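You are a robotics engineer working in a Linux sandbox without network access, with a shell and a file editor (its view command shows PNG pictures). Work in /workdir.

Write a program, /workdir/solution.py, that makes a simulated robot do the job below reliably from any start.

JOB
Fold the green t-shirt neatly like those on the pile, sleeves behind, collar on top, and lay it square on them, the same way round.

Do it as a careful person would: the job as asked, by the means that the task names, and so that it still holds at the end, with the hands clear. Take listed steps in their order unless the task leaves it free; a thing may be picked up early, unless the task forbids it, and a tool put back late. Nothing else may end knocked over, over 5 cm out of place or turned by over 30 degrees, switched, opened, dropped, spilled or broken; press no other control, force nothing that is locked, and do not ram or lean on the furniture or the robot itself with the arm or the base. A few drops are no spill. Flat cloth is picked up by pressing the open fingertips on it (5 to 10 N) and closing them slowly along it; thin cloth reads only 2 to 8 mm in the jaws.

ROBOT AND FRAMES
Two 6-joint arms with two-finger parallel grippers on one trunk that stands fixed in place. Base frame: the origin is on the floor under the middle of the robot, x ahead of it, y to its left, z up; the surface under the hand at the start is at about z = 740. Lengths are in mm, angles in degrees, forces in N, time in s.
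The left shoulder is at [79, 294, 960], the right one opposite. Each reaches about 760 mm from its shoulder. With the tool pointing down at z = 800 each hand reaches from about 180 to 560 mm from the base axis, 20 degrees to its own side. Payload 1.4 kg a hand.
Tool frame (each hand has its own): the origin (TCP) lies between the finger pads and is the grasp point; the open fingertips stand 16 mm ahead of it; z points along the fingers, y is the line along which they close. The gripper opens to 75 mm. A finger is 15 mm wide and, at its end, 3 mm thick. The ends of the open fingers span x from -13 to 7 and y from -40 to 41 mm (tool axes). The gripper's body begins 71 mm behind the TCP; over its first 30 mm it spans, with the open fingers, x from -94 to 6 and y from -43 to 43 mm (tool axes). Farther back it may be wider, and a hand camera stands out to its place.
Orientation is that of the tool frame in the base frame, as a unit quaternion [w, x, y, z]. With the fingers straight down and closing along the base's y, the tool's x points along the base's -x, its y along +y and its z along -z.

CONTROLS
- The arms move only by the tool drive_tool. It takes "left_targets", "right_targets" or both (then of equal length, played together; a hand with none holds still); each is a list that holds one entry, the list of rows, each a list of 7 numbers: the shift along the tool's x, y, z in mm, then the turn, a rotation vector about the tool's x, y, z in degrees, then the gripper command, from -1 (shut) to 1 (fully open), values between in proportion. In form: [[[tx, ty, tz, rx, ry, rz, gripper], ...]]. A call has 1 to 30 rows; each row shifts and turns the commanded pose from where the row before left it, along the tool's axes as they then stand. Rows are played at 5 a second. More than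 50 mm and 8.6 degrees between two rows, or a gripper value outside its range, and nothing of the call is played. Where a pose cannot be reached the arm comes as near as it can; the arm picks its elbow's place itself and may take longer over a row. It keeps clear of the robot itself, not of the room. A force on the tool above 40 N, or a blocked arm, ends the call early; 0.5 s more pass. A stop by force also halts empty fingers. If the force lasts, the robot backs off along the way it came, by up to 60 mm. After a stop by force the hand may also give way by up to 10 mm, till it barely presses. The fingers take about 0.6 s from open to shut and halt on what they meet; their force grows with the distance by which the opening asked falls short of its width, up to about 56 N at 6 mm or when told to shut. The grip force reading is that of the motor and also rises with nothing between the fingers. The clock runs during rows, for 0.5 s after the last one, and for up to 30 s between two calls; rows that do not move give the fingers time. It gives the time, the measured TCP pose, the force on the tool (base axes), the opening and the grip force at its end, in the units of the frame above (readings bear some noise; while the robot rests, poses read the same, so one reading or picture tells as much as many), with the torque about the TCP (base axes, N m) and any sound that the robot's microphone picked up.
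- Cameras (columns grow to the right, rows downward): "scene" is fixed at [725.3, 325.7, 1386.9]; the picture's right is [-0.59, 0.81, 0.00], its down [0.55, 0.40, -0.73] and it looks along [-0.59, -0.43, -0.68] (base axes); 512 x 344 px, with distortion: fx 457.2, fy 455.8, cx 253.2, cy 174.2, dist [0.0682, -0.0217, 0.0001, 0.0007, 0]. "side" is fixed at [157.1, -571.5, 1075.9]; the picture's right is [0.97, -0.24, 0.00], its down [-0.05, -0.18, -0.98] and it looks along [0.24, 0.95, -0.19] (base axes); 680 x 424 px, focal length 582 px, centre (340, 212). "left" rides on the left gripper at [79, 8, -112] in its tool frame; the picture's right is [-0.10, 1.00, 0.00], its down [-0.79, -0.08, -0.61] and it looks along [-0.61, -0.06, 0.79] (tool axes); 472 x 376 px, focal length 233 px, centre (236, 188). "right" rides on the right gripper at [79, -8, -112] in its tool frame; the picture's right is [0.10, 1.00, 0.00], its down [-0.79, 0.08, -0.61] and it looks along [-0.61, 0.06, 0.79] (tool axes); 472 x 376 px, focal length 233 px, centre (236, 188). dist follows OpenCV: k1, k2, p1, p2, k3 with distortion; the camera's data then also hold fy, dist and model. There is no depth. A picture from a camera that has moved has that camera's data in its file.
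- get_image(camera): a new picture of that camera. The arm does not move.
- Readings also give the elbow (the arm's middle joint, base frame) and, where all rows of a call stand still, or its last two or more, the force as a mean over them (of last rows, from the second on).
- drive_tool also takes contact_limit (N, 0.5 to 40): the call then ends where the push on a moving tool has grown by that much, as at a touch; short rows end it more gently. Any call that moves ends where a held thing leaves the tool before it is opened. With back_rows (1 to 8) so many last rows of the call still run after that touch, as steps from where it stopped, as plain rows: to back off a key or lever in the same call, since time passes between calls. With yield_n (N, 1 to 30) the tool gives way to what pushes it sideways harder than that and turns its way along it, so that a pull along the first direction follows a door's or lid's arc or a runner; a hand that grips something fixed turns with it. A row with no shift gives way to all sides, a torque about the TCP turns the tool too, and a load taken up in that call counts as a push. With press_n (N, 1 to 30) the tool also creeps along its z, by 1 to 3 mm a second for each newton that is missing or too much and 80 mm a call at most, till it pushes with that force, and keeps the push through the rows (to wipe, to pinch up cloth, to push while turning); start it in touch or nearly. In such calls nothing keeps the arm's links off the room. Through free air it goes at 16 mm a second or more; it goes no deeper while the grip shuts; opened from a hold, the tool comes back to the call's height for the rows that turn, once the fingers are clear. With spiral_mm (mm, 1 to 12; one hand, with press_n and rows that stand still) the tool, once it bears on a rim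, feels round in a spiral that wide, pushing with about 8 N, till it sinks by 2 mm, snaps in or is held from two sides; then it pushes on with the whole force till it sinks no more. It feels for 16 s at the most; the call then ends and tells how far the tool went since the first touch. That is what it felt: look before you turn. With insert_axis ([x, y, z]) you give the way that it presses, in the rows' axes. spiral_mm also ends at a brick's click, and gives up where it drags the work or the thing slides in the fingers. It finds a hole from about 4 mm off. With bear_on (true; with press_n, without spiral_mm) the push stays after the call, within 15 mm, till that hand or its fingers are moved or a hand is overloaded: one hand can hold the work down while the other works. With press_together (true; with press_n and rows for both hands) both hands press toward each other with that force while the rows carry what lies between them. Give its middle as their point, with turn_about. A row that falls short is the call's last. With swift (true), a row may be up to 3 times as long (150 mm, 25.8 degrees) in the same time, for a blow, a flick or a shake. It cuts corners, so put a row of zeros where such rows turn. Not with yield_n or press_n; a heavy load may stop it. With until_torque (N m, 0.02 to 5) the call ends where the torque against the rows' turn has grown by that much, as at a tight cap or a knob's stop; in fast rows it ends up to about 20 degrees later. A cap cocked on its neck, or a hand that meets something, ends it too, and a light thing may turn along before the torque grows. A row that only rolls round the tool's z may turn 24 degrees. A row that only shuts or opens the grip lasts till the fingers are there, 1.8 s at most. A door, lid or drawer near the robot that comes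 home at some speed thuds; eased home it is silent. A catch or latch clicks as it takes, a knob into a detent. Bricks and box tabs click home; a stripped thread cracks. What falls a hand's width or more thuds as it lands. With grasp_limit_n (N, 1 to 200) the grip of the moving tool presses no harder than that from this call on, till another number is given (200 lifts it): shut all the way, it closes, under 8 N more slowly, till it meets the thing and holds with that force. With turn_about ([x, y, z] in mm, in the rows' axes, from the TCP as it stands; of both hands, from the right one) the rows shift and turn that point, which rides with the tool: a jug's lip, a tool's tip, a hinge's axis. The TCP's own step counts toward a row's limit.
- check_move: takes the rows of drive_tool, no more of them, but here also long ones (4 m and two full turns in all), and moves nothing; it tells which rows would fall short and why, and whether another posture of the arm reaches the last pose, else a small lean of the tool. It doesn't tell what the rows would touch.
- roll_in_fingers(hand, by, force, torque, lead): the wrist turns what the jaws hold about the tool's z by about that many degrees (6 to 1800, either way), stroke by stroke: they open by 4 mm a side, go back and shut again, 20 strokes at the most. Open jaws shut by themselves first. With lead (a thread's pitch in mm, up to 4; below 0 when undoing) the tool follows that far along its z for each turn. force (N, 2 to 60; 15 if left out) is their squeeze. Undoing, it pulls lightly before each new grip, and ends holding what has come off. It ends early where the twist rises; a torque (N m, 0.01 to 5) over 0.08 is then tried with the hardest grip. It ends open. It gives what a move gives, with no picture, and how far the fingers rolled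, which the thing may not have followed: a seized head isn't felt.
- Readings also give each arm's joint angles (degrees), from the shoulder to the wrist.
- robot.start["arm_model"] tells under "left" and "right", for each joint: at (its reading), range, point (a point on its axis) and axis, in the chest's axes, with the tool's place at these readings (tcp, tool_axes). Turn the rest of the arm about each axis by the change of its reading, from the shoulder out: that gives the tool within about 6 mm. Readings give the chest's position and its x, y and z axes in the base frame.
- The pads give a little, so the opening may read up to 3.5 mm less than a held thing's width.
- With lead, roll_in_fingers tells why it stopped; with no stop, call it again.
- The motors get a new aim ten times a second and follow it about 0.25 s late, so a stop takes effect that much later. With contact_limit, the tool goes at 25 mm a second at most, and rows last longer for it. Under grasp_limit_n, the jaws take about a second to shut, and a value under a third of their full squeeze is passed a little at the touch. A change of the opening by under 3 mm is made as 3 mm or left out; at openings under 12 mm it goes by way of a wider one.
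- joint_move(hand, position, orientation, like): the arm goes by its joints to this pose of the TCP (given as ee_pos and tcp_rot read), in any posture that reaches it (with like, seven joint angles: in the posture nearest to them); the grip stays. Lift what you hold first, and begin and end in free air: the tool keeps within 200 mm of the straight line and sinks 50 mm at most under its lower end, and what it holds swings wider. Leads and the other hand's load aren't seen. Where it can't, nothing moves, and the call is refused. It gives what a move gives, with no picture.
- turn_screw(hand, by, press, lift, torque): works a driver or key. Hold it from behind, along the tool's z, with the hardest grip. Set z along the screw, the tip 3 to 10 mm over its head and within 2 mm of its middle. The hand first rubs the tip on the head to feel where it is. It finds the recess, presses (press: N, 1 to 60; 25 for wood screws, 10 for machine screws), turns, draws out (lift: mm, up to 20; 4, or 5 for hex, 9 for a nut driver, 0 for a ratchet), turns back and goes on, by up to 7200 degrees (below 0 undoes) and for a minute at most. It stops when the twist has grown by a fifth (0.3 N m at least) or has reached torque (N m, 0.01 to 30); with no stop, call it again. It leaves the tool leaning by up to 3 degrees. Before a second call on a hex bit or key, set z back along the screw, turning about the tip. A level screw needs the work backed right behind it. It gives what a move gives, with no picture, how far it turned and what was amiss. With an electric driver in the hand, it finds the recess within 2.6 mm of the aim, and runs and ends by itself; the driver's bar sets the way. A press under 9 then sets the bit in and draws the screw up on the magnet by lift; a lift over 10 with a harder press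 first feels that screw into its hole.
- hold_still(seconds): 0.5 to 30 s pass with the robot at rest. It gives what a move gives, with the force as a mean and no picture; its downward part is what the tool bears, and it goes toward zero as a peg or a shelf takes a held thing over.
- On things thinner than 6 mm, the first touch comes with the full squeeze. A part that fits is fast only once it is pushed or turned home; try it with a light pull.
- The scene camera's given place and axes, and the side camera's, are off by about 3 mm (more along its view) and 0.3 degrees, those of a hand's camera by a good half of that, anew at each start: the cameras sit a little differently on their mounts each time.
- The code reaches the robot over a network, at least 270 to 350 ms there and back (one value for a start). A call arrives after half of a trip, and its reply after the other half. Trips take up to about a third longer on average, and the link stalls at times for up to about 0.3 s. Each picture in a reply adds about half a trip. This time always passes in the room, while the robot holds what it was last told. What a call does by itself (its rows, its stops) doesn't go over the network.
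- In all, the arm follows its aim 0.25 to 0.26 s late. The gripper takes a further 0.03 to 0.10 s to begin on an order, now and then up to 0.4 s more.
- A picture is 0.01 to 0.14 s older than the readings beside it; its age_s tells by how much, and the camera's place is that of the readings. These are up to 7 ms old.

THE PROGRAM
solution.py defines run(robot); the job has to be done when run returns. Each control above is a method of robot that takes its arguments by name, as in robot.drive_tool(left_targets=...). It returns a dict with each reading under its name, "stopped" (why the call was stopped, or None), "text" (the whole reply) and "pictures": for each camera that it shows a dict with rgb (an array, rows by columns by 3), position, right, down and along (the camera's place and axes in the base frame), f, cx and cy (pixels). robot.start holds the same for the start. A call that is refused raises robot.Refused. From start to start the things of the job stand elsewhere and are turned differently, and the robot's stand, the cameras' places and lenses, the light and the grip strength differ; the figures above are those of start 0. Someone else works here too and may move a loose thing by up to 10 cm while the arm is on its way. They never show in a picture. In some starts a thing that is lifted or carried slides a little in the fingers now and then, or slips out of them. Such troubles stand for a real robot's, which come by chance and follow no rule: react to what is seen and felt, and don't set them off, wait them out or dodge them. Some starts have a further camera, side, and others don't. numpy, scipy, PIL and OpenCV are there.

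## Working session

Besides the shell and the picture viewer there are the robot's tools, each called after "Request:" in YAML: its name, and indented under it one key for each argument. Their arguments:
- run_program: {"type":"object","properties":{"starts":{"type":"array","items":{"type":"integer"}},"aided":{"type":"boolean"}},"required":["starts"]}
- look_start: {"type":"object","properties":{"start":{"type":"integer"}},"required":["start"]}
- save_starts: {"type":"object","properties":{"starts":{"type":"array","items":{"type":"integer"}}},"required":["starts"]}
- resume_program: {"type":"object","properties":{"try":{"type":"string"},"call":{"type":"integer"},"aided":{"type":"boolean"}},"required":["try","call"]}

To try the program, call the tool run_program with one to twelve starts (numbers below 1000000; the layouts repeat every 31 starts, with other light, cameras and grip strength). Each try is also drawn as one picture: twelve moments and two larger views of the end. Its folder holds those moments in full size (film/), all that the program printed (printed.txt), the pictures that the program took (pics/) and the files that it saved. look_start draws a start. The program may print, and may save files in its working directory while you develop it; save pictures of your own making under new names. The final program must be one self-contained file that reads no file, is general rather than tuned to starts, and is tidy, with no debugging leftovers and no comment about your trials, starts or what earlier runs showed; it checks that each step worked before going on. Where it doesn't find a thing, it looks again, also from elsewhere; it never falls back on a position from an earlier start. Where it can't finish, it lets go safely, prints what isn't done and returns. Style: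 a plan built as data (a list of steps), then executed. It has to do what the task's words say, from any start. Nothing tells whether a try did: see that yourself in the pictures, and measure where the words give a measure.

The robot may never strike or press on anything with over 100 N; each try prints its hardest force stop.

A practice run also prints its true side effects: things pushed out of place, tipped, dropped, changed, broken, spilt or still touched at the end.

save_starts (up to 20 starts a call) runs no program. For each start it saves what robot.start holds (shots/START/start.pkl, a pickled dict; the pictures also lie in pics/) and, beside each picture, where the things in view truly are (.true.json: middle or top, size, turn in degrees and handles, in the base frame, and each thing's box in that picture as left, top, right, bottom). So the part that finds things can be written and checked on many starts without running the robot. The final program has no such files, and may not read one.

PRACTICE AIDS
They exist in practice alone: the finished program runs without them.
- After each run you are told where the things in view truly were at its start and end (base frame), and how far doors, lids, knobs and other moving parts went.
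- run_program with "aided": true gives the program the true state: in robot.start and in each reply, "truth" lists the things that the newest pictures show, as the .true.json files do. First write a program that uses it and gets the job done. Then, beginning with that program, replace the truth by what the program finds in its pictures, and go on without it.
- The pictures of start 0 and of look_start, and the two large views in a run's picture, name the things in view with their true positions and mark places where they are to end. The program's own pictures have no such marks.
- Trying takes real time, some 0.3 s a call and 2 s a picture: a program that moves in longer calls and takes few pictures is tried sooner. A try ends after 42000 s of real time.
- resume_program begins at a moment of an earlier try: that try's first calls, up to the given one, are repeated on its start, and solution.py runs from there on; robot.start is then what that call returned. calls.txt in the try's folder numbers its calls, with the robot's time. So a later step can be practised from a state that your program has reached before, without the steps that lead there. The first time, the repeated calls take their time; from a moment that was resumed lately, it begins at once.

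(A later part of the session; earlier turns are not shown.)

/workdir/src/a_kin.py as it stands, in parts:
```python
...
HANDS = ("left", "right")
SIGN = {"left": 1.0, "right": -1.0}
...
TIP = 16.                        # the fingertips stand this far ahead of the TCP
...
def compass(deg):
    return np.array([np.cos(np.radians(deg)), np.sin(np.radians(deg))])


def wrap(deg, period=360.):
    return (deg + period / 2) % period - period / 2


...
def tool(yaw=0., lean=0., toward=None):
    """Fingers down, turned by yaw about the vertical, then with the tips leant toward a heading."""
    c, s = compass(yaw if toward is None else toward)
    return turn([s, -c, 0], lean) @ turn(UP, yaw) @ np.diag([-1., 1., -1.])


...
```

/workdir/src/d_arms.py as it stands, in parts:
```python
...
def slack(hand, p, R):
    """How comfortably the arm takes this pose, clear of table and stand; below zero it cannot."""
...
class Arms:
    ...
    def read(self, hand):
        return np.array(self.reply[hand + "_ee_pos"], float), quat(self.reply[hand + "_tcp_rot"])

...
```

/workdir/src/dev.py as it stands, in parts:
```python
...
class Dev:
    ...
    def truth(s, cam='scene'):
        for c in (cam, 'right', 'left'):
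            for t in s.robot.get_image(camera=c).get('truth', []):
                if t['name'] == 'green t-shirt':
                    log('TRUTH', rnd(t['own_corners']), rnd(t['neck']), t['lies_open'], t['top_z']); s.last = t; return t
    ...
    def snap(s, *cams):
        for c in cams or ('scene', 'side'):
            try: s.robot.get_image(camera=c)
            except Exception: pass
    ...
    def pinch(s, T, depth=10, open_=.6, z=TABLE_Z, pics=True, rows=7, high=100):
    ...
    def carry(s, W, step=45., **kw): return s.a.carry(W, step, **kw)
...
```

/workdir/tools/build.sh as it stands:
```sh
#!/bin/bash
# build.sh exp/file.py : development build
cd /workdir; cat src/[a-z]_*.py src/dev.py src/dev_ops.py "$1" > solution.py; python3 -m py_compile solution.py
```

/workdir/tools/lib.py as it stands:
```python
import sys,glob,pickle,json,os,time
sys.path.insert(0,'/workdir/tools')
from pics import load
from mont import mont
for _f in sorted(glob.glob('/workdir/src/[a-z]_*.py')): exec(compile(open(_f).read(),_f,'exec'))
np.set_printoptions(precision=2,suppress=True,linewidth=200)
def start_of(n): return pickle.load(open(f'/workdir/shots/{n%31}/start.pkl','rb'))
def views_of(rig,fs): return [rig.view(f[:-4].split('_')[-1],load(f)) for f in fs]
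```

```bash
cd /workdir; cat src/dev.py src/dev_ops.py; cat exp/e6.py exp/e8.py
```

```text
# ---- development helpers
import os, re, time, json, pickle, signal, traceback
class Watchdog(BaseException): pass
def _bark(*a): raise Watchdog()
DRY = os.getcwd().startswith('/tmp/dry'); _T0 = time.time(); WALL = [5400]
def guarded(f):
    def run(robot):
        try:
            signal.signal(signal.SIGPROF, _bark); signal.setitimer(signal.ITIMER_PROF, 400, 5)
        except Exception as e: log('no watchdog', e)
        try: f(robot)
        except BaseException:
            log(traceback.format_exc()); print(traceback.format_exc()[-400:])
        finally:
            try: signal.setitimer(signal.ITIMER_PROF, 0)
            except Exception: pass
        log('wall', int(time.time() - _T0))
    return run
np.set_printoptions(precision=1, suppress=True, linewidth=200)
_log = open('log.txt', 'a')
def log(*a): print(*a, file=_log, flush=True)
def rnd(x): return np.round(np.asarray(x, float)).astype(int).tolist()
_play = Arms.play; _STATES = []
def _traced(self, paths, **kw):
    if time.time() - _T0 > WALL[0]: raise Watchdog()
    t = time.time(); want = {h: p[-1] for h, p in paths.items()}; ok = _play(self, paths, **kw)
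    _STATES.append((self.reply['clock'], dict(self.sent), dict(self.grip))); pickle.dump(_STATES, open('states.pkl', 'wb'))
    odd = [l for l in self.reply['text'].split('\n') if not l.startswith(('left_', 'right_', 'chest', 'clock')) and 'joints allow' not in l]
    log('%5.1fs real %3.0f rows %d' % (self.reply['clock'], time.time() - t, max(map(len, paths.values()))), [o[:110] for o in odd] or '',
        *['| %s %s lean %d err %s F %s gap %.1f' % (h[0], rnd(self.at(h)[0]), np.degrees(np.arccos(-self.at(h)[1][2, 2])), rnd(self.read(h)[0] - want[h][0]), rnd(self.force(h)), self.gap(h)) for h in paths])
    return ok
Arms.play = _traced
SURVEY = [[0, 0, 80, 80, 90, 0], [0, 20, 60, 84, 75, -90], [0, 0, 80, 84, 120, -90], [0, 20, 110, 45, 115, -80], [-10, 35, 80, 50, 90, 20], [0, 15, 90, 70, 90, 30],
          [-20, 10, 70, 84, 90, 60], [0, 0, 80, 84, 90, 90], [0, 0, 80, 84, 70, 90], [20, 10, 70, 84, 74, 110]]
LOOKS = [([0, 5, 75, 84, 95, 90], [0, 5, 75, 84, 88, 90]), ([0, 5, 75, 84, 70, 90], [0, 5, 75, 84, 68, 90]), ([18, 10, 70, 84, 72, 108], [18, 10, 70, 84, 72, 108])]
class Dev:
    def __init__(s, robot, resume=False):
        s.robot = robot; s.n = 0; s.last = None
        m = re.findall(r'start(\d+)', os.getcwd()); s.start = int(m[-1]) if m else -1
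        if resume:
            s.rig = Rig.__new__(Rig); s.rig.__dict__.update(pickle.load(open('/workdir/runs/%s/rig.pkl' % resume, 'rb')))
            pickle.dump(s.rig.__dict__, open('rig.pkl', 'wb'))
            s.a = Arms(robot, s.rig); s.a.grip = {h: -1. if s.a.gap(h) < 15 else s.a.gap(h) / 37.5 - 1 for h in HANDS}
            f = '/workdir/runs/%s/states.pkl' % resume
            if os.path.exists(f) and not os.getcwd().startswith('/tmp/dry'):
                _STATES[:] = [x for x in pickle.load(open(f, 'rb')) if x[0] <= robot.start['clock'] + .35]
                s.a.sent, s.a.grip = dict(_STATES[-1][1]), dict(_STATES[-1][2])
            log('resumed', resume, robot.start['clock'], [rnd(s.a.sent[h][0] - s.a.read(h)[0]) for h in HANDS], s.a.grip); return
        s.rig = Rig(robot.start); s.a = Arms(robot, s.rig); V = []
        for q in SURVEY:
            s.a.posture({h: q for h in HANDS}); V += [s.a.look(h) for h in HANDS]
        V.append(s.a.look('scene'))
        log('fit', s.rig.fit(V), s.rig.x); pickle.dump(s.rig.__dict__, open('rig.pkl', 'wb'))
    def truth(s, cam='scene'):
        for c in (cam, 'right', 'left'):
            for t in s.robot.get_image(camera=c).get('truth', []):
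                if t['name'] == 'green t-shirt':
                    log('TRUTH', rnd(t['own_corners']), rnd(t['neck']), t['lies_open'], t['top_z']); s.last = t; return t
    def top(s, tag=''):
        V = []
        for l, r in LOOKS:
            s.a.posture({'left': l, 'right': r}); V += [s.a.look(h) for h in HANDS]
        tv = TopView(V, s.rig.table); t = s.truth('left'); im = tv.rgb[..., ::-1].copy()
        pickle.dump(dict(rgb=tv.rgb, cloth=tv.cloth, truth=t, table=s.rig.table), open('top%02d.pkl' % s.n, 'wb'))
        if t:
            for p, n in zip(t['own_corners'] + [t['neck']], ('H1', 'H2', 'S1', 'S2', 'N')):
                c = np.int32(tv.cell(p[:2])); cv2.circle(im, c, 2, (0, 0, 255), -1); cv2.putText(im, n, c + 4, 0, .4, (255, 0, 0))
        cv2.imwrite('top%02d%s.png' % (s.n, tag), im); s.n += 1
        return tv, t
    def snap(s, *cams):
        for c in cams or ('scene', 'side'):
            try: s.robot.get_image(camera=c)
            except Exception: pass
    def grasp_tool(s, h, xy, yaw, z=TABLE_Z, stiff=1.):
        """closing direction level, as near to yaw as the reach allows"""
        out = heading(np.r_[xy, 0] - shoulder(h))
        C = [(y, l) for y in out + np.arange(-110, 111, 5.) for l in np.arange(-30, 51, 5.)]
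        R = np.array([tool(*c) for c in C]); y, l = np.array(C).T
        ease = np.min([slack(h, np.array([*xy, z + dz]) - TIP * R[:, :, 2], R) for dz in (-3, 45)], 0)
        cost = stiff * np.abs(wrap(y - yaw, 180)) + .7 * np.abs(l) + .15 * np.abs(y - out) + 8 * np.clip(4 - ease, 0, None) + 1e3 * (ease < 0)
        if cost.min() > 1e3: raise ValueError('out of reach %s %s' % (h, rnd(xy)))
        return C[int(cost.argmin())]
    def pinch(s, T, depth=10, open_=.6, z=TABLE_Z, pics=True, rows=7, high=100):
        P = {}; s.yaw = getattr(s, 'yaw', {})
        idle = [h for h in HANDS if h not in T and s.a.grip[h] > -.9]
        if idle: s.a.posture({h: [-25, 5, 75, 84, 90, 60] for h in idle})
        for h, (xy, yaw) in T.items():
            y, lean = s.grasp_tool(h, xy, yaw, z); R = tool(y, lean); s.yaw[h] = y
            P[h] = (np.array([*xy, z]) - TIP * R[:, 2], R); log('pinch', h, rnd(xy), 'asked', int(yaw), 'yaw', int(y), 'lean', lean)
        s.a.move({h: [(p + UP * high, steer(h, R, [p + UP * high], [s.yaw[h]])[0], open_)] for h, (p, R) in P.items()}, 75, swift=True)
        s.a.move({h: [(p + UP * 45, R, open_), (p + UP * 10, R, open_), (p - UP * depth, R, open_)] for h, (p, R) in P.items()})
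        if pics: s.snap(*T)
        for k in range(3):
            gs = np.r_[np.linspace(min(s.a.grip[h] for h in T), -1, rows + 1)[1:], -1] if k == 0 else [-1, -1]
            if s.a.move({h: [(p - UP * depth, R @ turn(UP, .25 * (-1) ** i), g) for i, g in enumerate(gs)] for h, (p, R) in P.items()}): break
        if pics: s.snap(*T)
    def carry(s, W, step=45., **kw): return s.a.carry(W, step, **kw)
    def release(s, hands, up=70, g=-.2):
        s.a.move({h: [(s.a.aim(h)[0] + UP * k, s.a.aim(h)[1], g) for k in (1.5, 3, 6, up)] for h in hands})
    def corners(s):
        t = s.truth(); return [np.array(p[:2]) for p in t['own_corners']] + [np.array(t['neck'][:2])]
    def stretch(s, mid, along, D0, D1, step=35):
        """along: unit vector from the right hand to the left"""
        for D in range(D0, D1, step):
            s.carry({h: [np.array(mid) + SIGN[h] * D / 2 * np.array(along)] for h in HANDS})
            got = np.linalg.norm(s.a.at('left')[0] - s.a.at('right')[0])
            if D - got > 24: break
        log('D', D, got); return got
def heap_points(d):
    P0=np.array([334+193j,448+83j,302+122j,417+260j,537+116j]);P=np.array([complex(*p) for p in d.corners()])
    k=[0,1,2,4];P0=P0[k];P=P[k]
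    r=np.vdot(P0-P0.mean(),P-P.mean());r/=abs(r)
    def f(x,y): z=(complex(x,y)-P0.mean())*r+P.mean();return np.array([z.real,z.imag])
    return f,np.degrees(np.angle(r))
def both(d,path,yc,D,dz=0,**k): return d.carry({h:[(w[0],yc+SIGN[h]*D/2,w[1]-(dz if h=='right' and w[1]>800 else 0)) for w in path] for h in HANDS},**k)
def side_of(d,top,y=420):
    s=Side(blobs(top)[0],d.rig.table);log('side',s.origin,s.turn,s.fit,rnd(np.nan_to_num(s.miss,nan=-1)))
    if DRY: s.origin,s.turn,s.fit=np.array([310.,y]),0,1
    return s
def op3(d,top):
    a=d.a;s=side_of(d,top)
    if s.fit<.7: return
    b=blobs(top)[0];across=compass(s.turn)
    width=[(b.edge(s.at(100,v),across)-s.at(0,v))@across for v in (40,150,300,450,560)];log('width',rnd(width))
    if DRY: width=[370]*5
    out=max(-85,d.rig.table[0]+25-s.at(0,540)[0],222-s.at(0,540)[0]);P={'left':(14,16),'right':(out,543+(out+118)*.42-20)}
    F={'left':width[1]-282-5,'right':width[3]-282-5}
    d.pinch({h:(s.at(*P[h]),s.turn) for h in HANDS},open_=.3)
    W={}
    for h in HANDS:
        r=F[h]-P[h][0];W[h]=[(*s.at(F[h]-r*np.cos(t),P[h][1]),768+(r*.8-8)*np.sin(t)+8*t/np.pi) for t in np.radians([30,60,90,120,150,180])]
    d.carry(W,35.);d.snap();d.release(HANDS);top,t=d.top();return top
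def heap_points(d):
    P0=np.array([334+193j,448+83j,302+122j,417+260j,537+116j]);P=np.array([complex(*p) for p in d.corners()])
    r=np.vdot(P0-P0.mean(),P-P.mean());r/=abs(r)
    def f(x,y): z=(complex(x,y)-P0.mean())*r+P.mean();return np.array([z.real,z.imag])
    return f,np.degrees(np.angle(r))
def both(d,path,yc,D,**k): return d.carry({h:[(w[0],yc+SIGN[h]*D/2,w[1]) for w in path] for h in HANDS},**k)
@guarded
def run(robot):
    WALL[0]=2400
    d=Dev(robot);a=d.a;yc=min(130,d.rig.table[3]-330)
    f,rot=heap_points(d);sh=f(550,200)
    if np.linalg.norm(sh-[60,-300])>605:
        goal=np.array([min(sh[0],480),0]);goal[1]=-300+np.sqrt(590**2-(goal[0]-60)**2);goal[1]=min(goal[1],sh[1])
        tip=f(385,-132);d.pinch({'right':(tip,rot)},open_=.8)
        d.carry({'right':[(*tip,790),(*(tip+(goal-sh)*1.15),790)]});d.release(['right']);d.top()
        f,rot=heap_points(d);sh=f(550,200)
    d.pinch({'right':(sh,rot+19)})
    p=a.aim('right')[0]
    d.carry({'right':[(p[0],p[1],830),(p[0]+10,p[1]-70,950)]});d.snap()
    H1,H2,S1,S2,N=d.corners();a.look('left')
    d.pinch({'left':(H1+12*compass(rot),rot-20)},open_=.3)
    p=a.aim('right')[0]
    d.carry({'right':[(p[0],p[1]-40,980),(420,yc-190,1050,0)],'left':[(*a.aim('left')[0][:2],850),(420,yc+190,1050,0)]})
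    D=d.stretch((420,yc,1050),(0,1,0),490,660)+5;d.snap();d.truth()
    both(d,[(380,1290),(275,1280)],yc,D);d.snap();d.truth()
    both(d,[(270,1200),(380,1080),(580,880),(690,785)],yc,D)
    d.snap();d.release(HANDS);top,t=d.top()
    s=Side(blobs(top)[0],d.rig.table);log('side',s.origin,s.turn,s.fit,s.miss.round())
    if DRY: s.origin,s.turn=np.array([320,yc+290.]),0
    elif s.fit<.7: return
    d.pinch({'left':(s.at(110,20),s.turn+90),'right':(s.at(110,613),s.turn+90)},open_=.3)
    d.carry({h:[a.aim(h)[0]+[0,0,60]] for h in HANDS})
    D=d.stretch((420,yc,950),(0,1,0),590,700,20)+5;d.snap();d.truth()
    both(d,[(380,1270),(275,1260)],yc,D);d.snap();d.truth()
    both(d,[(260,1190),(340,1110),(580,880),(680,790),(690,772)],yc,D)
    d.snap();d.release(HANDS);top,t=d.top()
@guarded
def run(robot):
    WALL[0]=2400
    d=Dev(robot,'014_start0');a=d.a;yc=150
    d.pinch({'left':((440,550),86),'right':((368,-50),86)},open_=.2)
    d.carry({h:[a.aim(h)[0]+[0,0,60]] for h in HANDS})
    D=d.stretch((400,yc+40,950),(0,1,0),610,700,15)-3;d.snap()
    both(d,[(380,1250),(275,1240)],yc,D);d.snap();d.truth()
    both(d,[(255,1180),(335,1100),(560,880),(650,790),(665,772)],yc,D)
    d.snap();d.release(HANDS);top,t=d.top()
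    op3(d,top)
```

Request:
resume_program:
  try: "016_start0"
  call: 123
  aided: true

```text
start 0: the program ran to its end; ended at 155 s after 20 calls; force stops 0; side effects: none; picture: runs/017_start0/film.png
truly, at the start (base frame, mm): green t-shirt middle [424.0, 78.0, 761.0], its own corners (two of the hem, then the upper outer ends) [[334.0, 193.0, 741.0], [448.0, 83.0, 745.0], [302.0, 122.0, 744.0], [417.0, 260.0, 741.0]], the middle of its top edge [537.0, 116.0, 741.0], 24% lying open
truly, at the end (base frame, mm): green t-shirt middle [415.0, 129.0, 747.0], its own corners (two of the hem, then the upper outer ends) [[483.0, 496.0, 742.0], [366.0, 477.0, 742.0], [440.0, -67.0, 756.0], [359.0, 1.0, 741.0]], the middle of its top edge [433.0, -171.0, 742.0], 52% lying open
```

View /workdir/runs/017_start0/film.png

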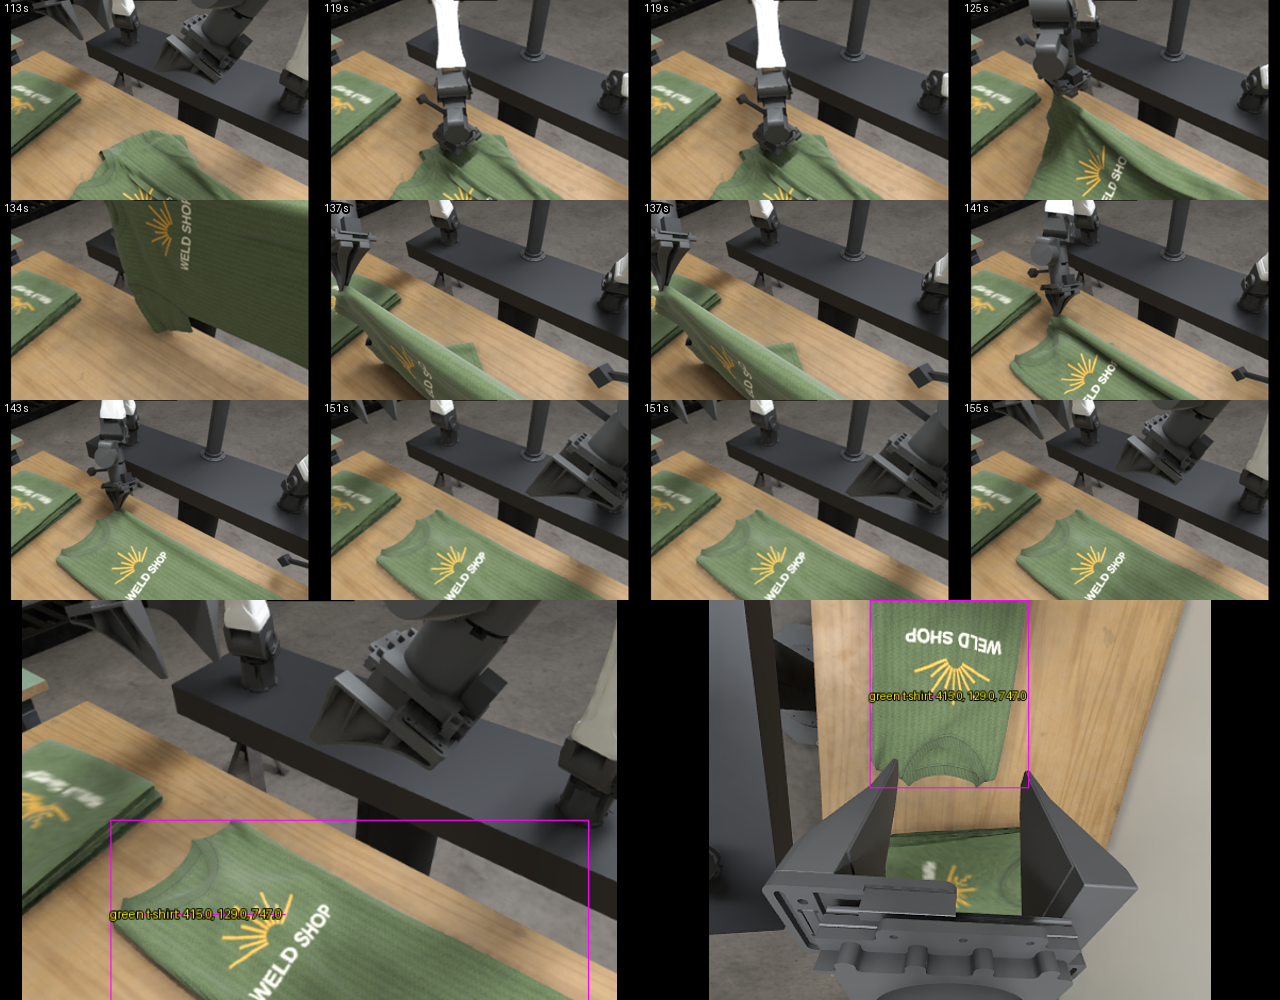

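```bash
cd /workdir; cat runs/017_start0/log.txt; ls runs/017_start0 runs/017_start0/pics; cat tools/zoom.py; cat tools/tops.py; cat tools/mont.py
```

```text
resumed 016_start0 134.0 [[-1, 6, 3], [-1, -6, 2]] {'left': np.float64(-1.0), 'right': np.float64(-1.0)}
136.8s real  47 rows 10  | l [545, 462, 1037] lean 43 err [-5, -6, -1] F [-5, -2, -2] gap 3.4 | r [544, -162, 1038] lean 44 err [-6, 6, 0] F [2, 1, 1] gap 3.0
140.7s real  61 rows 10  | l [378, 462, 819] lean 33 err [3, -6, 4] F [1, -1, 3] gap 3.4 | r [379, -165, 820] lean 35 err [3, 3, 6] F [-1, 0, 3] gap 3.0
143.2s real  36 rows 3  | l [293, 462, 775] lean 28 err [5, -6, 3] F [2, -4, 4] gap 3.4 | r [295, -163, 779] lean 30 err [7, 5, 7] F [0, -1, 2] gap 3.0
145.9s real  33 rows 5  | l [288, 463, 838] lean 28 err [0, -5, -4] F [1, -1, -4] gap 30.4 | r [286, -170, 839] lean 28 err [-2, -2, -3] F [0, -1, -3] gap 30.0
148.9s real   2 rows 10  | l [405, 267, 1095] lean 17 err [-1, 2, 0] F [-4, 2, -5] gap 75.0 | r [396, -253, 1094] lean 15 err [0, 2, 1] F [-1, 1, -1] gap 75.0
151.0s real   1 rows 2  | l [398, 200, 1124] lean 26 err [1, 2, 1] F [-5, 1, -5] gap 75.0 | r [388, -202, 1118] lean 24 err [-1, -1, 0] F [-6, 2, -6] gap 75.0
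153.2s real   1 rows 2  | l [385, 96, 1121] lean 25 err [-2, 1, 1] F [-4, 1, -3] gap 75.0 | r [379, -106, 1112] lean 22 err [-4, -2, 1] F [-7, -2, -6] gap 75.0
TRUTH [[483, 496, 742], [366, 477, 742], [440, -67, 756], [359, 1, 741]] [433, -171, 742] 0.52 771.0
wall 537
runs/017_start0:
calls.txt
film
film.png
log.txt
pics
printed.txt
rig.pkl
solution.py
states.pkl
top00.pkl
top00.png

runs/017_start0/pics:
151_scene.json
151_scene.png
152_side.json
152_side.png
154_scene.json
154_scene.png
155_side.json
155_side.png
157_scene.json
157_scene.png
158_side.json
158_side.png
161_left.json
161_left.png
162_right.json
162_right.png
165_left.json
165_left.png
166_right.json
166_right.png
168_left.json
168_left.png
169_right.json
169_right.png
170_left.json
170_left.png
"""zoom.py run_dir first_pic last_pic [x1 x0 y1 y0 [mm/px]] : sharp top view from the hand pictures, with a grid"""
exec(open('/workdir/tools/lib.py').read())
import re
d=sys.argv[1];n=int(re.findall(r'start(\d+)',d)[0]);rig=Rig(start_of(n));rig.__dict__.update(pickle.load(open(d+'/rig.pkl','rb')))
fs=[f for f in sorted(glob.glob(d+'/pics/*.png')) if f.endswith(('left.png','right.png'))]
a,b=int(sys.argv[2]),int(sys.argv[3]);fs=fs[a:b or None]
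x1,x0,y1,y0=map(float,sys.argv[4:8]) if len(sys.argv)>7 else (800,140,560,-260)
c=float(sys.argv[8]) if len(sys.argv)>8 else .7
TopView.CELL=c;TopView.X0=x1;TopView.Y0=y1;TopView.SHAPE=(int((x1-x0)/c),int((y1-y0)/c))
tv=TopView(views_of(rig,fs),rig.table,z=float(os.environ.get('Z',745)));im=cv2.convertScaleAbs(tv.rgb[...,::-1],alpha=1.35,beta=-25)
for x in range(0,1000,100):
    for y in range(-800,800,100):
        p=np.int32(tv.cell([x,y]));cv2.drawMarker(im,p,(255,0,0),0,7)
        if x==200: cv2.putText(im,str(y),p+[3,14],0,.45,(255,0,0))
    cv2.putText(im,str(x),(2,int(tv.cell([x,0])[1])),0,.45,(255,0,0))
cv2.imwrite('/workdir/v/a.png',im)
"""tops.py cols scale files: crops of top views into v/a.png"""
import cv2,numpy as np,sys,re
cols,k=int(sys.argv[1]),float(sys.argv[2]);ims=[]
for f in sys.argv[3:]:
    im=cv2.imread(f)
    if im is None: continue
    im=cv2.resize(im[80:440,60:int(__import__('os').environ.get('R',540))],None,fx=k,fy=k,interpolation=cv2.INTER_CUBIC)
    cv2.putText(im,re.sub(r'runs/|start|\.png|top','',f),(5,20),0,.6,(0,0,0),2);ims.append(im)
while len(ims)%cols: ims.append(ims[0]*0)
cv2.imwrite('/workdir/v/a.png',np.vstack([np.hstack(ims[i:i+cols]) for i in range(0,len(ims),cols)]))
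import sys,cv2,numpy as np
def mont(files,cols,out,scale=1.0,labels=None):
    ims=[cv2.imread(f) if isinstance(f,str) else f for f in files]
    ims=[cv2.resize(i,None,fx=scale,fy=scale,interpolation=cv2.INTER_AREA if scale<1 else cv2.INTER_CUBIC) for i in ims]
    h=max(i.shape[0] for i in ims);w=max(i.shape[1] for i in ims)
    rows=(len(ims)+cols-1)//cols
    M=np.zeros((rows*h,cols*w,3),np.uint8)
    for k,i in enumerate(ims):
        if i.ndim==2: i=cv2.cvtColor(i,cv2.COLOR_GRAY2BGR)
        i=i.copy()
        l=labels[k] if labels else (files[k].split('/')[-1][:-4] if isinstance(files[k],str) else str(k))
        cv2.putText(i,l,(3,14),0,0.5,(0,0,0),3);cv2.putText(i,l,(3,14),0,0.5,(0,255,255),1)
        M[k//cols*h:k//cols*h+i.shape[0],k%cols*w:k%cols*w+i.shape[1]]=i
    cv2.imwrite(out,M)
if __name__=='__main__':
    mont(sys.argv[4:],int(sys.argv[2]),sys.argv[1],float(sys.argv[3]))
```

```bash
cd /workdir; python3 tools/zoom.py runs/017_start0 -7 0 800 140 560 -620 .9; python3 tools/mont.py v/b.png 3 .6 runs/017_start0/pics/15*_side.png runs/017_start0/pics/15*_scene.png
```

```text
(no output)
```

View /workdir/v/a.png

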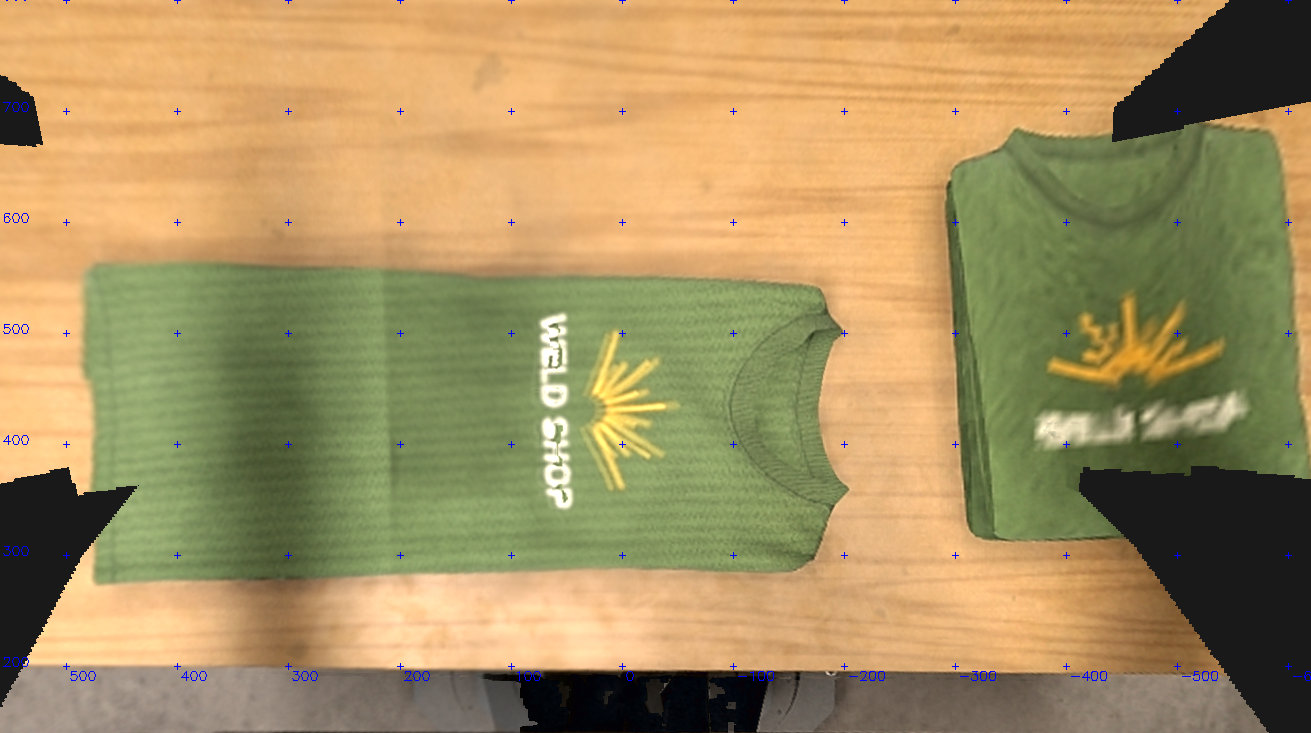

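View /workdir/v/b.png

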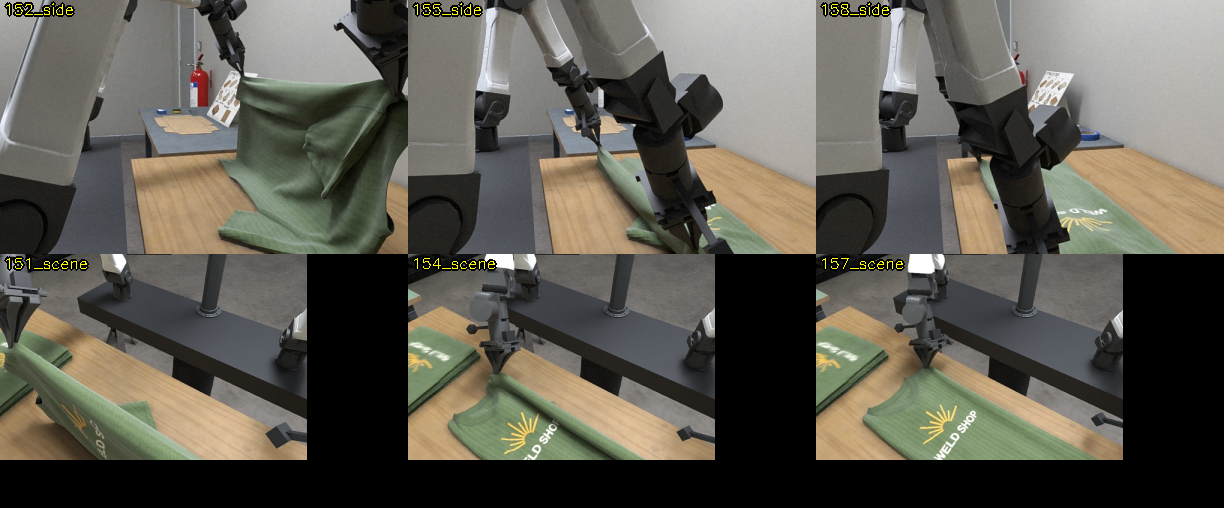

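```bash
cd /workdir; cat > exp/e10.py <<'EOF'
def pair(d,path,D,**k):
    """path: (x,y,z,heading of the collar side)"""
    return d.carry({h:[(*(np.array(w[:2])+SIGN[h]*D/2*compass(w[3]+90)),w[2],d.yaw[h]+w[3]-d.head0) for w in path] for h in HANDS},**k)
@guarded
def run(robot):
    WALL[0]=2400
    d=Dev(robot,'017_start0');a=d.a;d.head0=-90
    d.pinch({'left':((533,165),0),'right':((303,165),0)},open_=.2)
    D=240
    pair(d,[(418,165,800,-90),(418,100,880,-90)],D);d.snap()
    pair(d,[(418,-40,1040,-85),(430,-60,1170,-70)],D);d.snap()
    pair(d,[(450,-100,1190,-35),(480,-150,1190,0)],D);d.snap('scene','side','left','right');d.truth()
EOF
tools/build.sh exp/e10.py; python3 tools/dry.py 0; cat /tmp/dry/x_start0/log.txt | tail -20; tail -5 runs/017_start0/calls.txt; cat tools/dry.py
```

```text
0 sim 24 cpu 0.4 0 slack
resumed 017_start0 0.0 [[0, 0, 0], [0, 0, 0]] {'left': 1.0, 'right': 1.0}
pinch left [533, 165] asked 0 yaw 0 lean 5.0
pinch right [303, 165] asked 0 yaw 172 lean 0.0
  2.6s real   0 rows 9 [''] | l [532, 165, 856] lean 7 err [0, 0, 0] F [0, 0, -2] gap 45.0 | r [303, 165, 856] lean 7 err [0, 0, 0] F [1, 0, 0] gap 45.0
  4.2s real   0 rows 4 [''] | l [532, 165, 746] lean 4 err [0, 0, 0] F [0, 0, -2] gap 45.0 | r [303, 165, 746] lean 0 err [0, 0, 0] F [1, 0, 0] gap 45.0
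  6.6s real   0 rows 8 [''] | l [532, 165, 746] lean 4 err [0, 0, 0] F [0, 0, -2] gap 6.0 | r [303, 165, 746] lean 0 err [0, 0, 0] F [1, 0, 0] gap 6.0
  8.6s real   0 rows 6 [''] | l [538, 100, 880] lean 15 err [0, 0, 0] F [0, 0, -2] gap 6.0 | r [298, 100, 880] lean 0 err [0, 0, 0] F [1, 0, 0] gap 6.0
 12.4s real   0 rows 15 [''] | l [543, -19, 1170] lean 60 err [0, 0, 0] F [0, 0, -2] gap 6.0 | r [317, -101, 1170] lean 86 err [0, 0, 0] F [1, 0, 0] gap 6.0
 24.4s real   0 rows 52 [''] | l [480, -30, 1190] lean 75 err [0, 0, 0] F [0, 0, -2] gap 6.0 | r [480, -270, 1190] lean 88 err [0, 0, 0] F [1, 0, 0] gap 6.0
TRUTH [[334, 193, 741], [448, 83, 745], [302, 122, 744], [417, 260, 741]] [537, 116, 741] 0.24 818.0
wall 0
139 151.8 s get_image
140 153.2 s drive_tool
141 153.5 s get_image
142 153.9 s get_image
143 154.8 s get_image
"""dry.py start... : runs solution.py against a fake robot (limits, reach, exceptions)"""
import sys,os,pickle,json,copy,time,numpy as np
from scipy.spatial.transform import Rotation as Rot
src=open('/workdir/solution.py').read()
for n in map(int,sys.argv[1:]):
    d=f'/tmp/dry/x_start{n}';os.makedirs(d,exist_ok=True);os.chdir(d);open('log.txt','w')
    G={'__name__':'sol'};exec(compile(src,'solution.py','exec'),G)
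    st=pickle.load(open(f'/workdir/shots/{n%31}/start.pkl','rb'))
    import glob
    tr=json.load(open(glob.glob(f'/workdir/shots/{n%31}/**/*scene.true.json',recursive=True)[0]))
    if isinstance(tr,dict): tr=[v for v in tr.values() if isinstance(v,list)][0]
    class Fake:
        class Refused(Exception): pass
        start=dict(st,truth=tr);clock=0;rows=0
        pose={h:(np.array(st[h+'_ee_pos'],float),G['quat'](st[h+'_tcp_rot'])) for h in G['HANDS']};gap={'left':75,'right':75}
        def reply(s,text=''):
            r=dict(s.start,clock=s.clock,stopped=None,text=text)
            for h,(p,R) in s.pose.items():
                q=Rot.from_matrix(R).as_quat();r[h+'_ee_pos']=list(p);r[h+'_tcp_rot']=[q[3],*q[:3]];r[h+'_finger_gap']=s.gap[h]
            return r
        def drive_tool(s,**k):
            m=3 if k.get('swift') else 1;text=''
            for h in G['HANDS']:
                if h+'_targets' not in k: continue
                rows=k[h+'_targets'][0];assert 1<=len(rows)<=30
                for r in rows:
                    assert np.linalg.norm(r[:3])<=50*m and np.linalg.norm(r[3:6])<=8.6*m and -1<=r[6]<=1,r
                    p,R=s.pose[h];s.pose[h]=(p+R@r[:3],R@Rot.from_rotvec(r[3:6],degrees=True).as_matrix());s.gap[h]=max(6,37.5*(1+r[6]))
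                    if G['slack'](h,*s.pose[h])<-.5: text='SLACK %s %s'%(h,s.pose[h][0].round())
            s.clock+=.2*len(rows)+.8
            return s.reply(text)
        def hold_still(s,seconds): s.clock+=seconds;return s.reply()
        def get_image(s,camera):
            if camera not in st['pictures']: raise s.Refused()
            return dict(stopped=None,text='',truth=tr,pictures={camera:st['pictures'][camera]})
    G['Rig'].fit=lambda self,V:(self.x.__setitem__(slice(0,4),[195,895,-704,592]),.9)[1]
    t=time.time();f=Fake();G['run'](f);print(n,'sim',round(f.clock),'cpu',round(time.time()-t,1),os.popen('grep -c SLACK log.txt').read().strip(),'slack')
```

```bash
cd /workdir; cat > /tmp/t.py <<'EOF'
exec(open('/workdir/src/a_kin.py').read());exec(open('/workdir/src/d_arms.py').read())
for x in (260,300,350,400):
  row=[]
  for y in (50,100,150,200,250):
    best=None
    for yaw in np.arange(-10,80,5.):
        ls=np.arange(0,51,5.);R=np.array([tool(yaw,l) for l in ls])
        e=np.min([slack('right',np.array([x,y,740+dz])-TIP*R[:,:,2],R) for dz in (-3,45)],0)
        if e.max()>3: best=(int(yaw),int(ls[(e>3).argmax()]));break
    row.append(best)
  print(x,row)
EOF
python3 /tmp/t.py
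```

```text
260 [(45, 0), (45, 0), (50, 5), (60, 15), (60, 25)]
300 [(-10, 0), (-10, 0), (-10, 5), (35, 20), (45, 30)]
350 [(-10, 0), (-10, 0), (-10, 20), (0, 40), (20, 40)]
400 [(-10, 0), (-10, 15), (-10, 35), (5, 40), (35, 40)]
```

```bash
cd /workdir; python3 - <<'EOF'
s=open('src/dev.py').read()
s=s.replace("cost = stiff * np.abs(wrap(y - yaw, 180))","cost = stiff * np.abs(wrap(y - yaw, getattr(s, 'period', 180)))")
open('src/dev.py','w').write(s)
s=open('exp/e10.py').read()
s=s.replace("d.head0=-90","d.head0=-90;d.period=360")
open('exp/e10.py','w').write(s)
EOF
tools/build.sh exp/e10.py; python3 tools/dry.py 0; tail -12 /tmp/dry/x_start0/log.txt; tail -2 runs/017_start0/calls.txt; grep -c . runs/017_start0/calls.txt
```

```text
0 sim 14 cpu 0.3 0 slack
resumed 017_start0 0.0 [[0, 0, 0], [0, 0, 0]] {'left': 1.0, 'right': 1.0}
pinch left [533, 165] asked 0 yaw 0 lean 5.0
pinch right [303, 165] asked 0 yaw 12 lean 10.0
  1.6s real   0 rows 4 [''] | l [532, 165, 856] lean 7 err [0, 0, 0] F [0, 0, -2] gap 45.0 | r [300, 164, 856] lean 11 err [0, 0, 0] F [1, 0, 0] gap 45.0
  3.2s real   0 rows 4 [''] | l [532, 165, 746] lean 4 err [0, 0, 0] F [0, 0, -2] gap 45.0 | r [300, 164, 746] lean 9 err [0, 0, 0] F [1, 0, 0] gap 45.0
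  5.6s real   0 rows 8 [''] | l [532, 165, 746] lean 4 err [0, 0, 0] F [0, 0, -2] gap 6.0 | r [300, 164, 746] lean 9 err [0, 0, 0] F [1, 0, 0] gap 6.0
  7.6s real   0 rows 6 [''] | l [538, 100, 880] lean 15 err [0, 0, 0] F [0, 0, -2] gap 6.0 | r [298, 100, 880] lean 11 err [0, 0, 0] F [1, 0, 0] gap 6.0
 10.4s real   0 rows 10 [''] | l [543, -19, 1170] lean 60 err [0, 0, 0] F [0, 0, -2] gap 6.0 | r [317, -101, 1170] lean 35 err [0, 0, 0] F [1, 0, 0] gap 6.0
 13.6s real   0 rows 12 [''] | l [480, -30, 1190] lean 75 err [0, 0, 0] F [0, 0, -2] gap 6.0 | r [480, -270, 1190] lean 51 err [0, 0, 0] F [1, 0, 0] gap 6.0
TRUTH [[334, 193, 741], [448, 83, 745], [302, 122, 744], [417, 260, 741]] [537, 116, 741] 0.24 818.0
wall 0
142 153.9 s get_image
143 154.8 s get_image
143
```

```bash
cd /workdir; sed -i 's/(430,-60,1170,-70)/(425,-50,1135,-70)/; s/(450,-100,1190,-35),(480,-150,1190,0)/(440,-70,1140,-35),(450,-90,1140,0)/' exp/e10.py; tools/build.sh exp/e10.py; python3 tools/dry.py 0; tail -4 /tmp/dry/x_start0/log.txt
```

```text
0 sim 14 cpu 0.3 0 slack
 10.4s real   0 rows 10 [''] | l [538, -9, 1135] lean 53 err [0, 0, 0] F [0, 0, -2] gap 6.0 | r [312, -91, 1135] lean 28 err [0, 0, 0] F [1, 0, 0] gap 6.0
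 13.6s real   0 rows 12 [''] | l [450, 30, 1140] lean 64 err [0, 0, 0] F [0, 0, -2] gap 6.0 | r [450, -210, 1140] lean 33 err [0, 0, 0] F [1, 0, 0] gap 6.0
TRUTH [[334, 193, 741], [448, 83, 745], [302, 122, 744], [417, 260, 741]] [537, 116, 741] 0.24 818.0
wall 0
```

Request:
resume_program:
  try: "017_start0"
  call: 143
  aided: true

```text
start 0: the program ran to its end; ended at 176 s after 21 calls; force stops 0; side effects: none; picture: runs/018_start0/film.png
truly, at the start (base frame, mm): green t-shirt middle [424.0, 78.0, 761.0], its own corners (two of the hem, then the upper outer ends) [[334.0, 193.0, 741.0], [448.0, 83.0, 745.0], [302.0, 122.0, 744.0], [417.0, 260.0, 741.0]], the middle of its top edge [537.0, 116.0, 741.0], 24% lying open
truly, at the end (base frame, mm): green t-shirt middle [415.0, 129.0, 747.0], its own corners (two of the hem, then the upper outer ends) [[483.0, 496.0, 742.0], [366.0, 477.0, 742.0], [440.0, -67.0, 756.0], [359.0, 1.0, 741.0]], the middle of its top edge [433.0, -171.0, 742.0], 52% lying open; folded green t-shirt middle [508.0, -434.0, 769.0], turned -84.0 degrees
```

```bash
cd /workdir; cat runs/018_start0/log.txt; ls runs/018_start0/pics; python3 tools/mont.py v/a.png 4 .6 runs/018_start0/pics/*.png
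```

```text
resumed 017_start0 154.8 [[2, 0, -1], [4, 0, -2]] {'left': 1.0, 'right': 1.0}
pinch left [533, 165] asked 0 yaw 0 lean 5.0
pinch right [303, 165] asked 0 yaw 12 lean 10.0
157.1s real   2 rows 6 ['left hand out of reach, approached as far as the arm can: row 6 (row 6: the arm would meet the other arm; shor', 'right hand out of reach, approached as far as the arm can: row 6 (row 6: the arm would meet the other arm; sho'] | l [515, 160, 884] lean 6 err [-18, -5, 28] F [-16, 4, -3] gap 45.0 | r [309, 137, 885] lean 12 err [9, -27, 29] F [-7, -11, -2] gap 45.0
158.1s real   1 rows 5 ['left hand out of reach, approached as far as the arm can: row 1 (row 1: the arm would meet the other arm; shor', 'right hand out of reach, approached as far as the arm can: row 1 (row 1: the arm would meet the other arm; sho', 'stops so far: 1', 'stopped in row 1 (left hand): the arm was blocked (arm near the other arm); the commanded pose is now the meas'] | l [517, 160, 886] lean 6 err [-15, -5, 140] F [-2, 1, 0] gap 45.0 | r [310, 138, 884] lean 12 err [10, -26, 139] F [2, 4, 2] gap 45.0
160.1s real   1 rows 11 ['left hand out of reach, approached as far as the arm can: row 1 (row 1: the arm would meet the other arm; shor', 'stops so far: 1'] | l [519, 160, 885] lean 7 err [-13, -6, 138] F [3, -2, 2] gap 39.0 | r [308, 142, 856] lean 10 err [8, -22, 111] F [-5, -6, 0] gap 39.0
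161.5s real   5 rows 5 ['left hand out of reach, approached as far as the arm can: row 3 (row 3: the arm would meet the other arm; shor', 'stops so far: 1'] | l [526, 163, 806] lean 5 err [-6, -2, 60] F [0, 0, 1] gap 0.0 | r [302, 159, 773] lean 9 err [2, -6, 27] F [-7, -14, 1] gap 0.0
162.7s real  22 rows 3 ['left hand out of reach, approached as far as the arm can: row 1 (row 1: the arm would meet the other arm; shor', 'stops so far: 1'] | l [527, 164, 789] lean 5 err [-5, -1, 43] F [0, -1, 2] gap 0.0 | r [304, 164, 766] lean 10 err [4, 0, 20] F [-4, -9, 2] gap 0.0
164.9s real  23 rows 5 ['right hand out of reach, approached as far as the arm can: row 1 (row 1: the arm would meet the other arm; sho', 'stops so far: 1'] | l [533, 166, 792] lean 6 err [-7, 66, -88] F [-8, 2, 0] gap 0.0 | r [303, 164, 764] lean 10 err [5, 64, -116] F [6, 12, 1] gap 0.0
169.4s real  27 rows 12 ['stops so far: 1'] | l [536, -15, 1123] lean 56 err [-1, -6, -12] F [0, 0, -2] gap 0.0 | r [314, -86, 1129] lean 27 err [2, 5, -6] F [2, 3, 2] gap 0.0
173.7s real   3 rows 12 ['stops so far: 1'] | l [450, 26, 1134] lean 64 err [0, -4, -6] F [4, -4, 4] gap 0.0 | r [449, -206, 1140] lean 33 err [-1, 4, 0] F [-3, 1, -2] gap 0.0
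TRUTH [[483, 496, 742], [366, 477, 742], [440, -67, 756], [359, 1, 741]] [433, -171, 742] 0.52 771.0
wall 392
173_left.json
173_left.png
176_left.json
176_left.png
177_right.json
177_right.png
182_left.json
182_left.png
183_right.json
183_right.png
185_scene.json
185_scene.png
186_side.json
186_side.png
188_scene.json
188_scene.png
189_side.json
189_side.png
191_scene.json
191_scene.png
192_side.json
192_side.png
193_left.json
193_left.png
194_right.json
194_right.png
195_scene.json
195_scene.png
```

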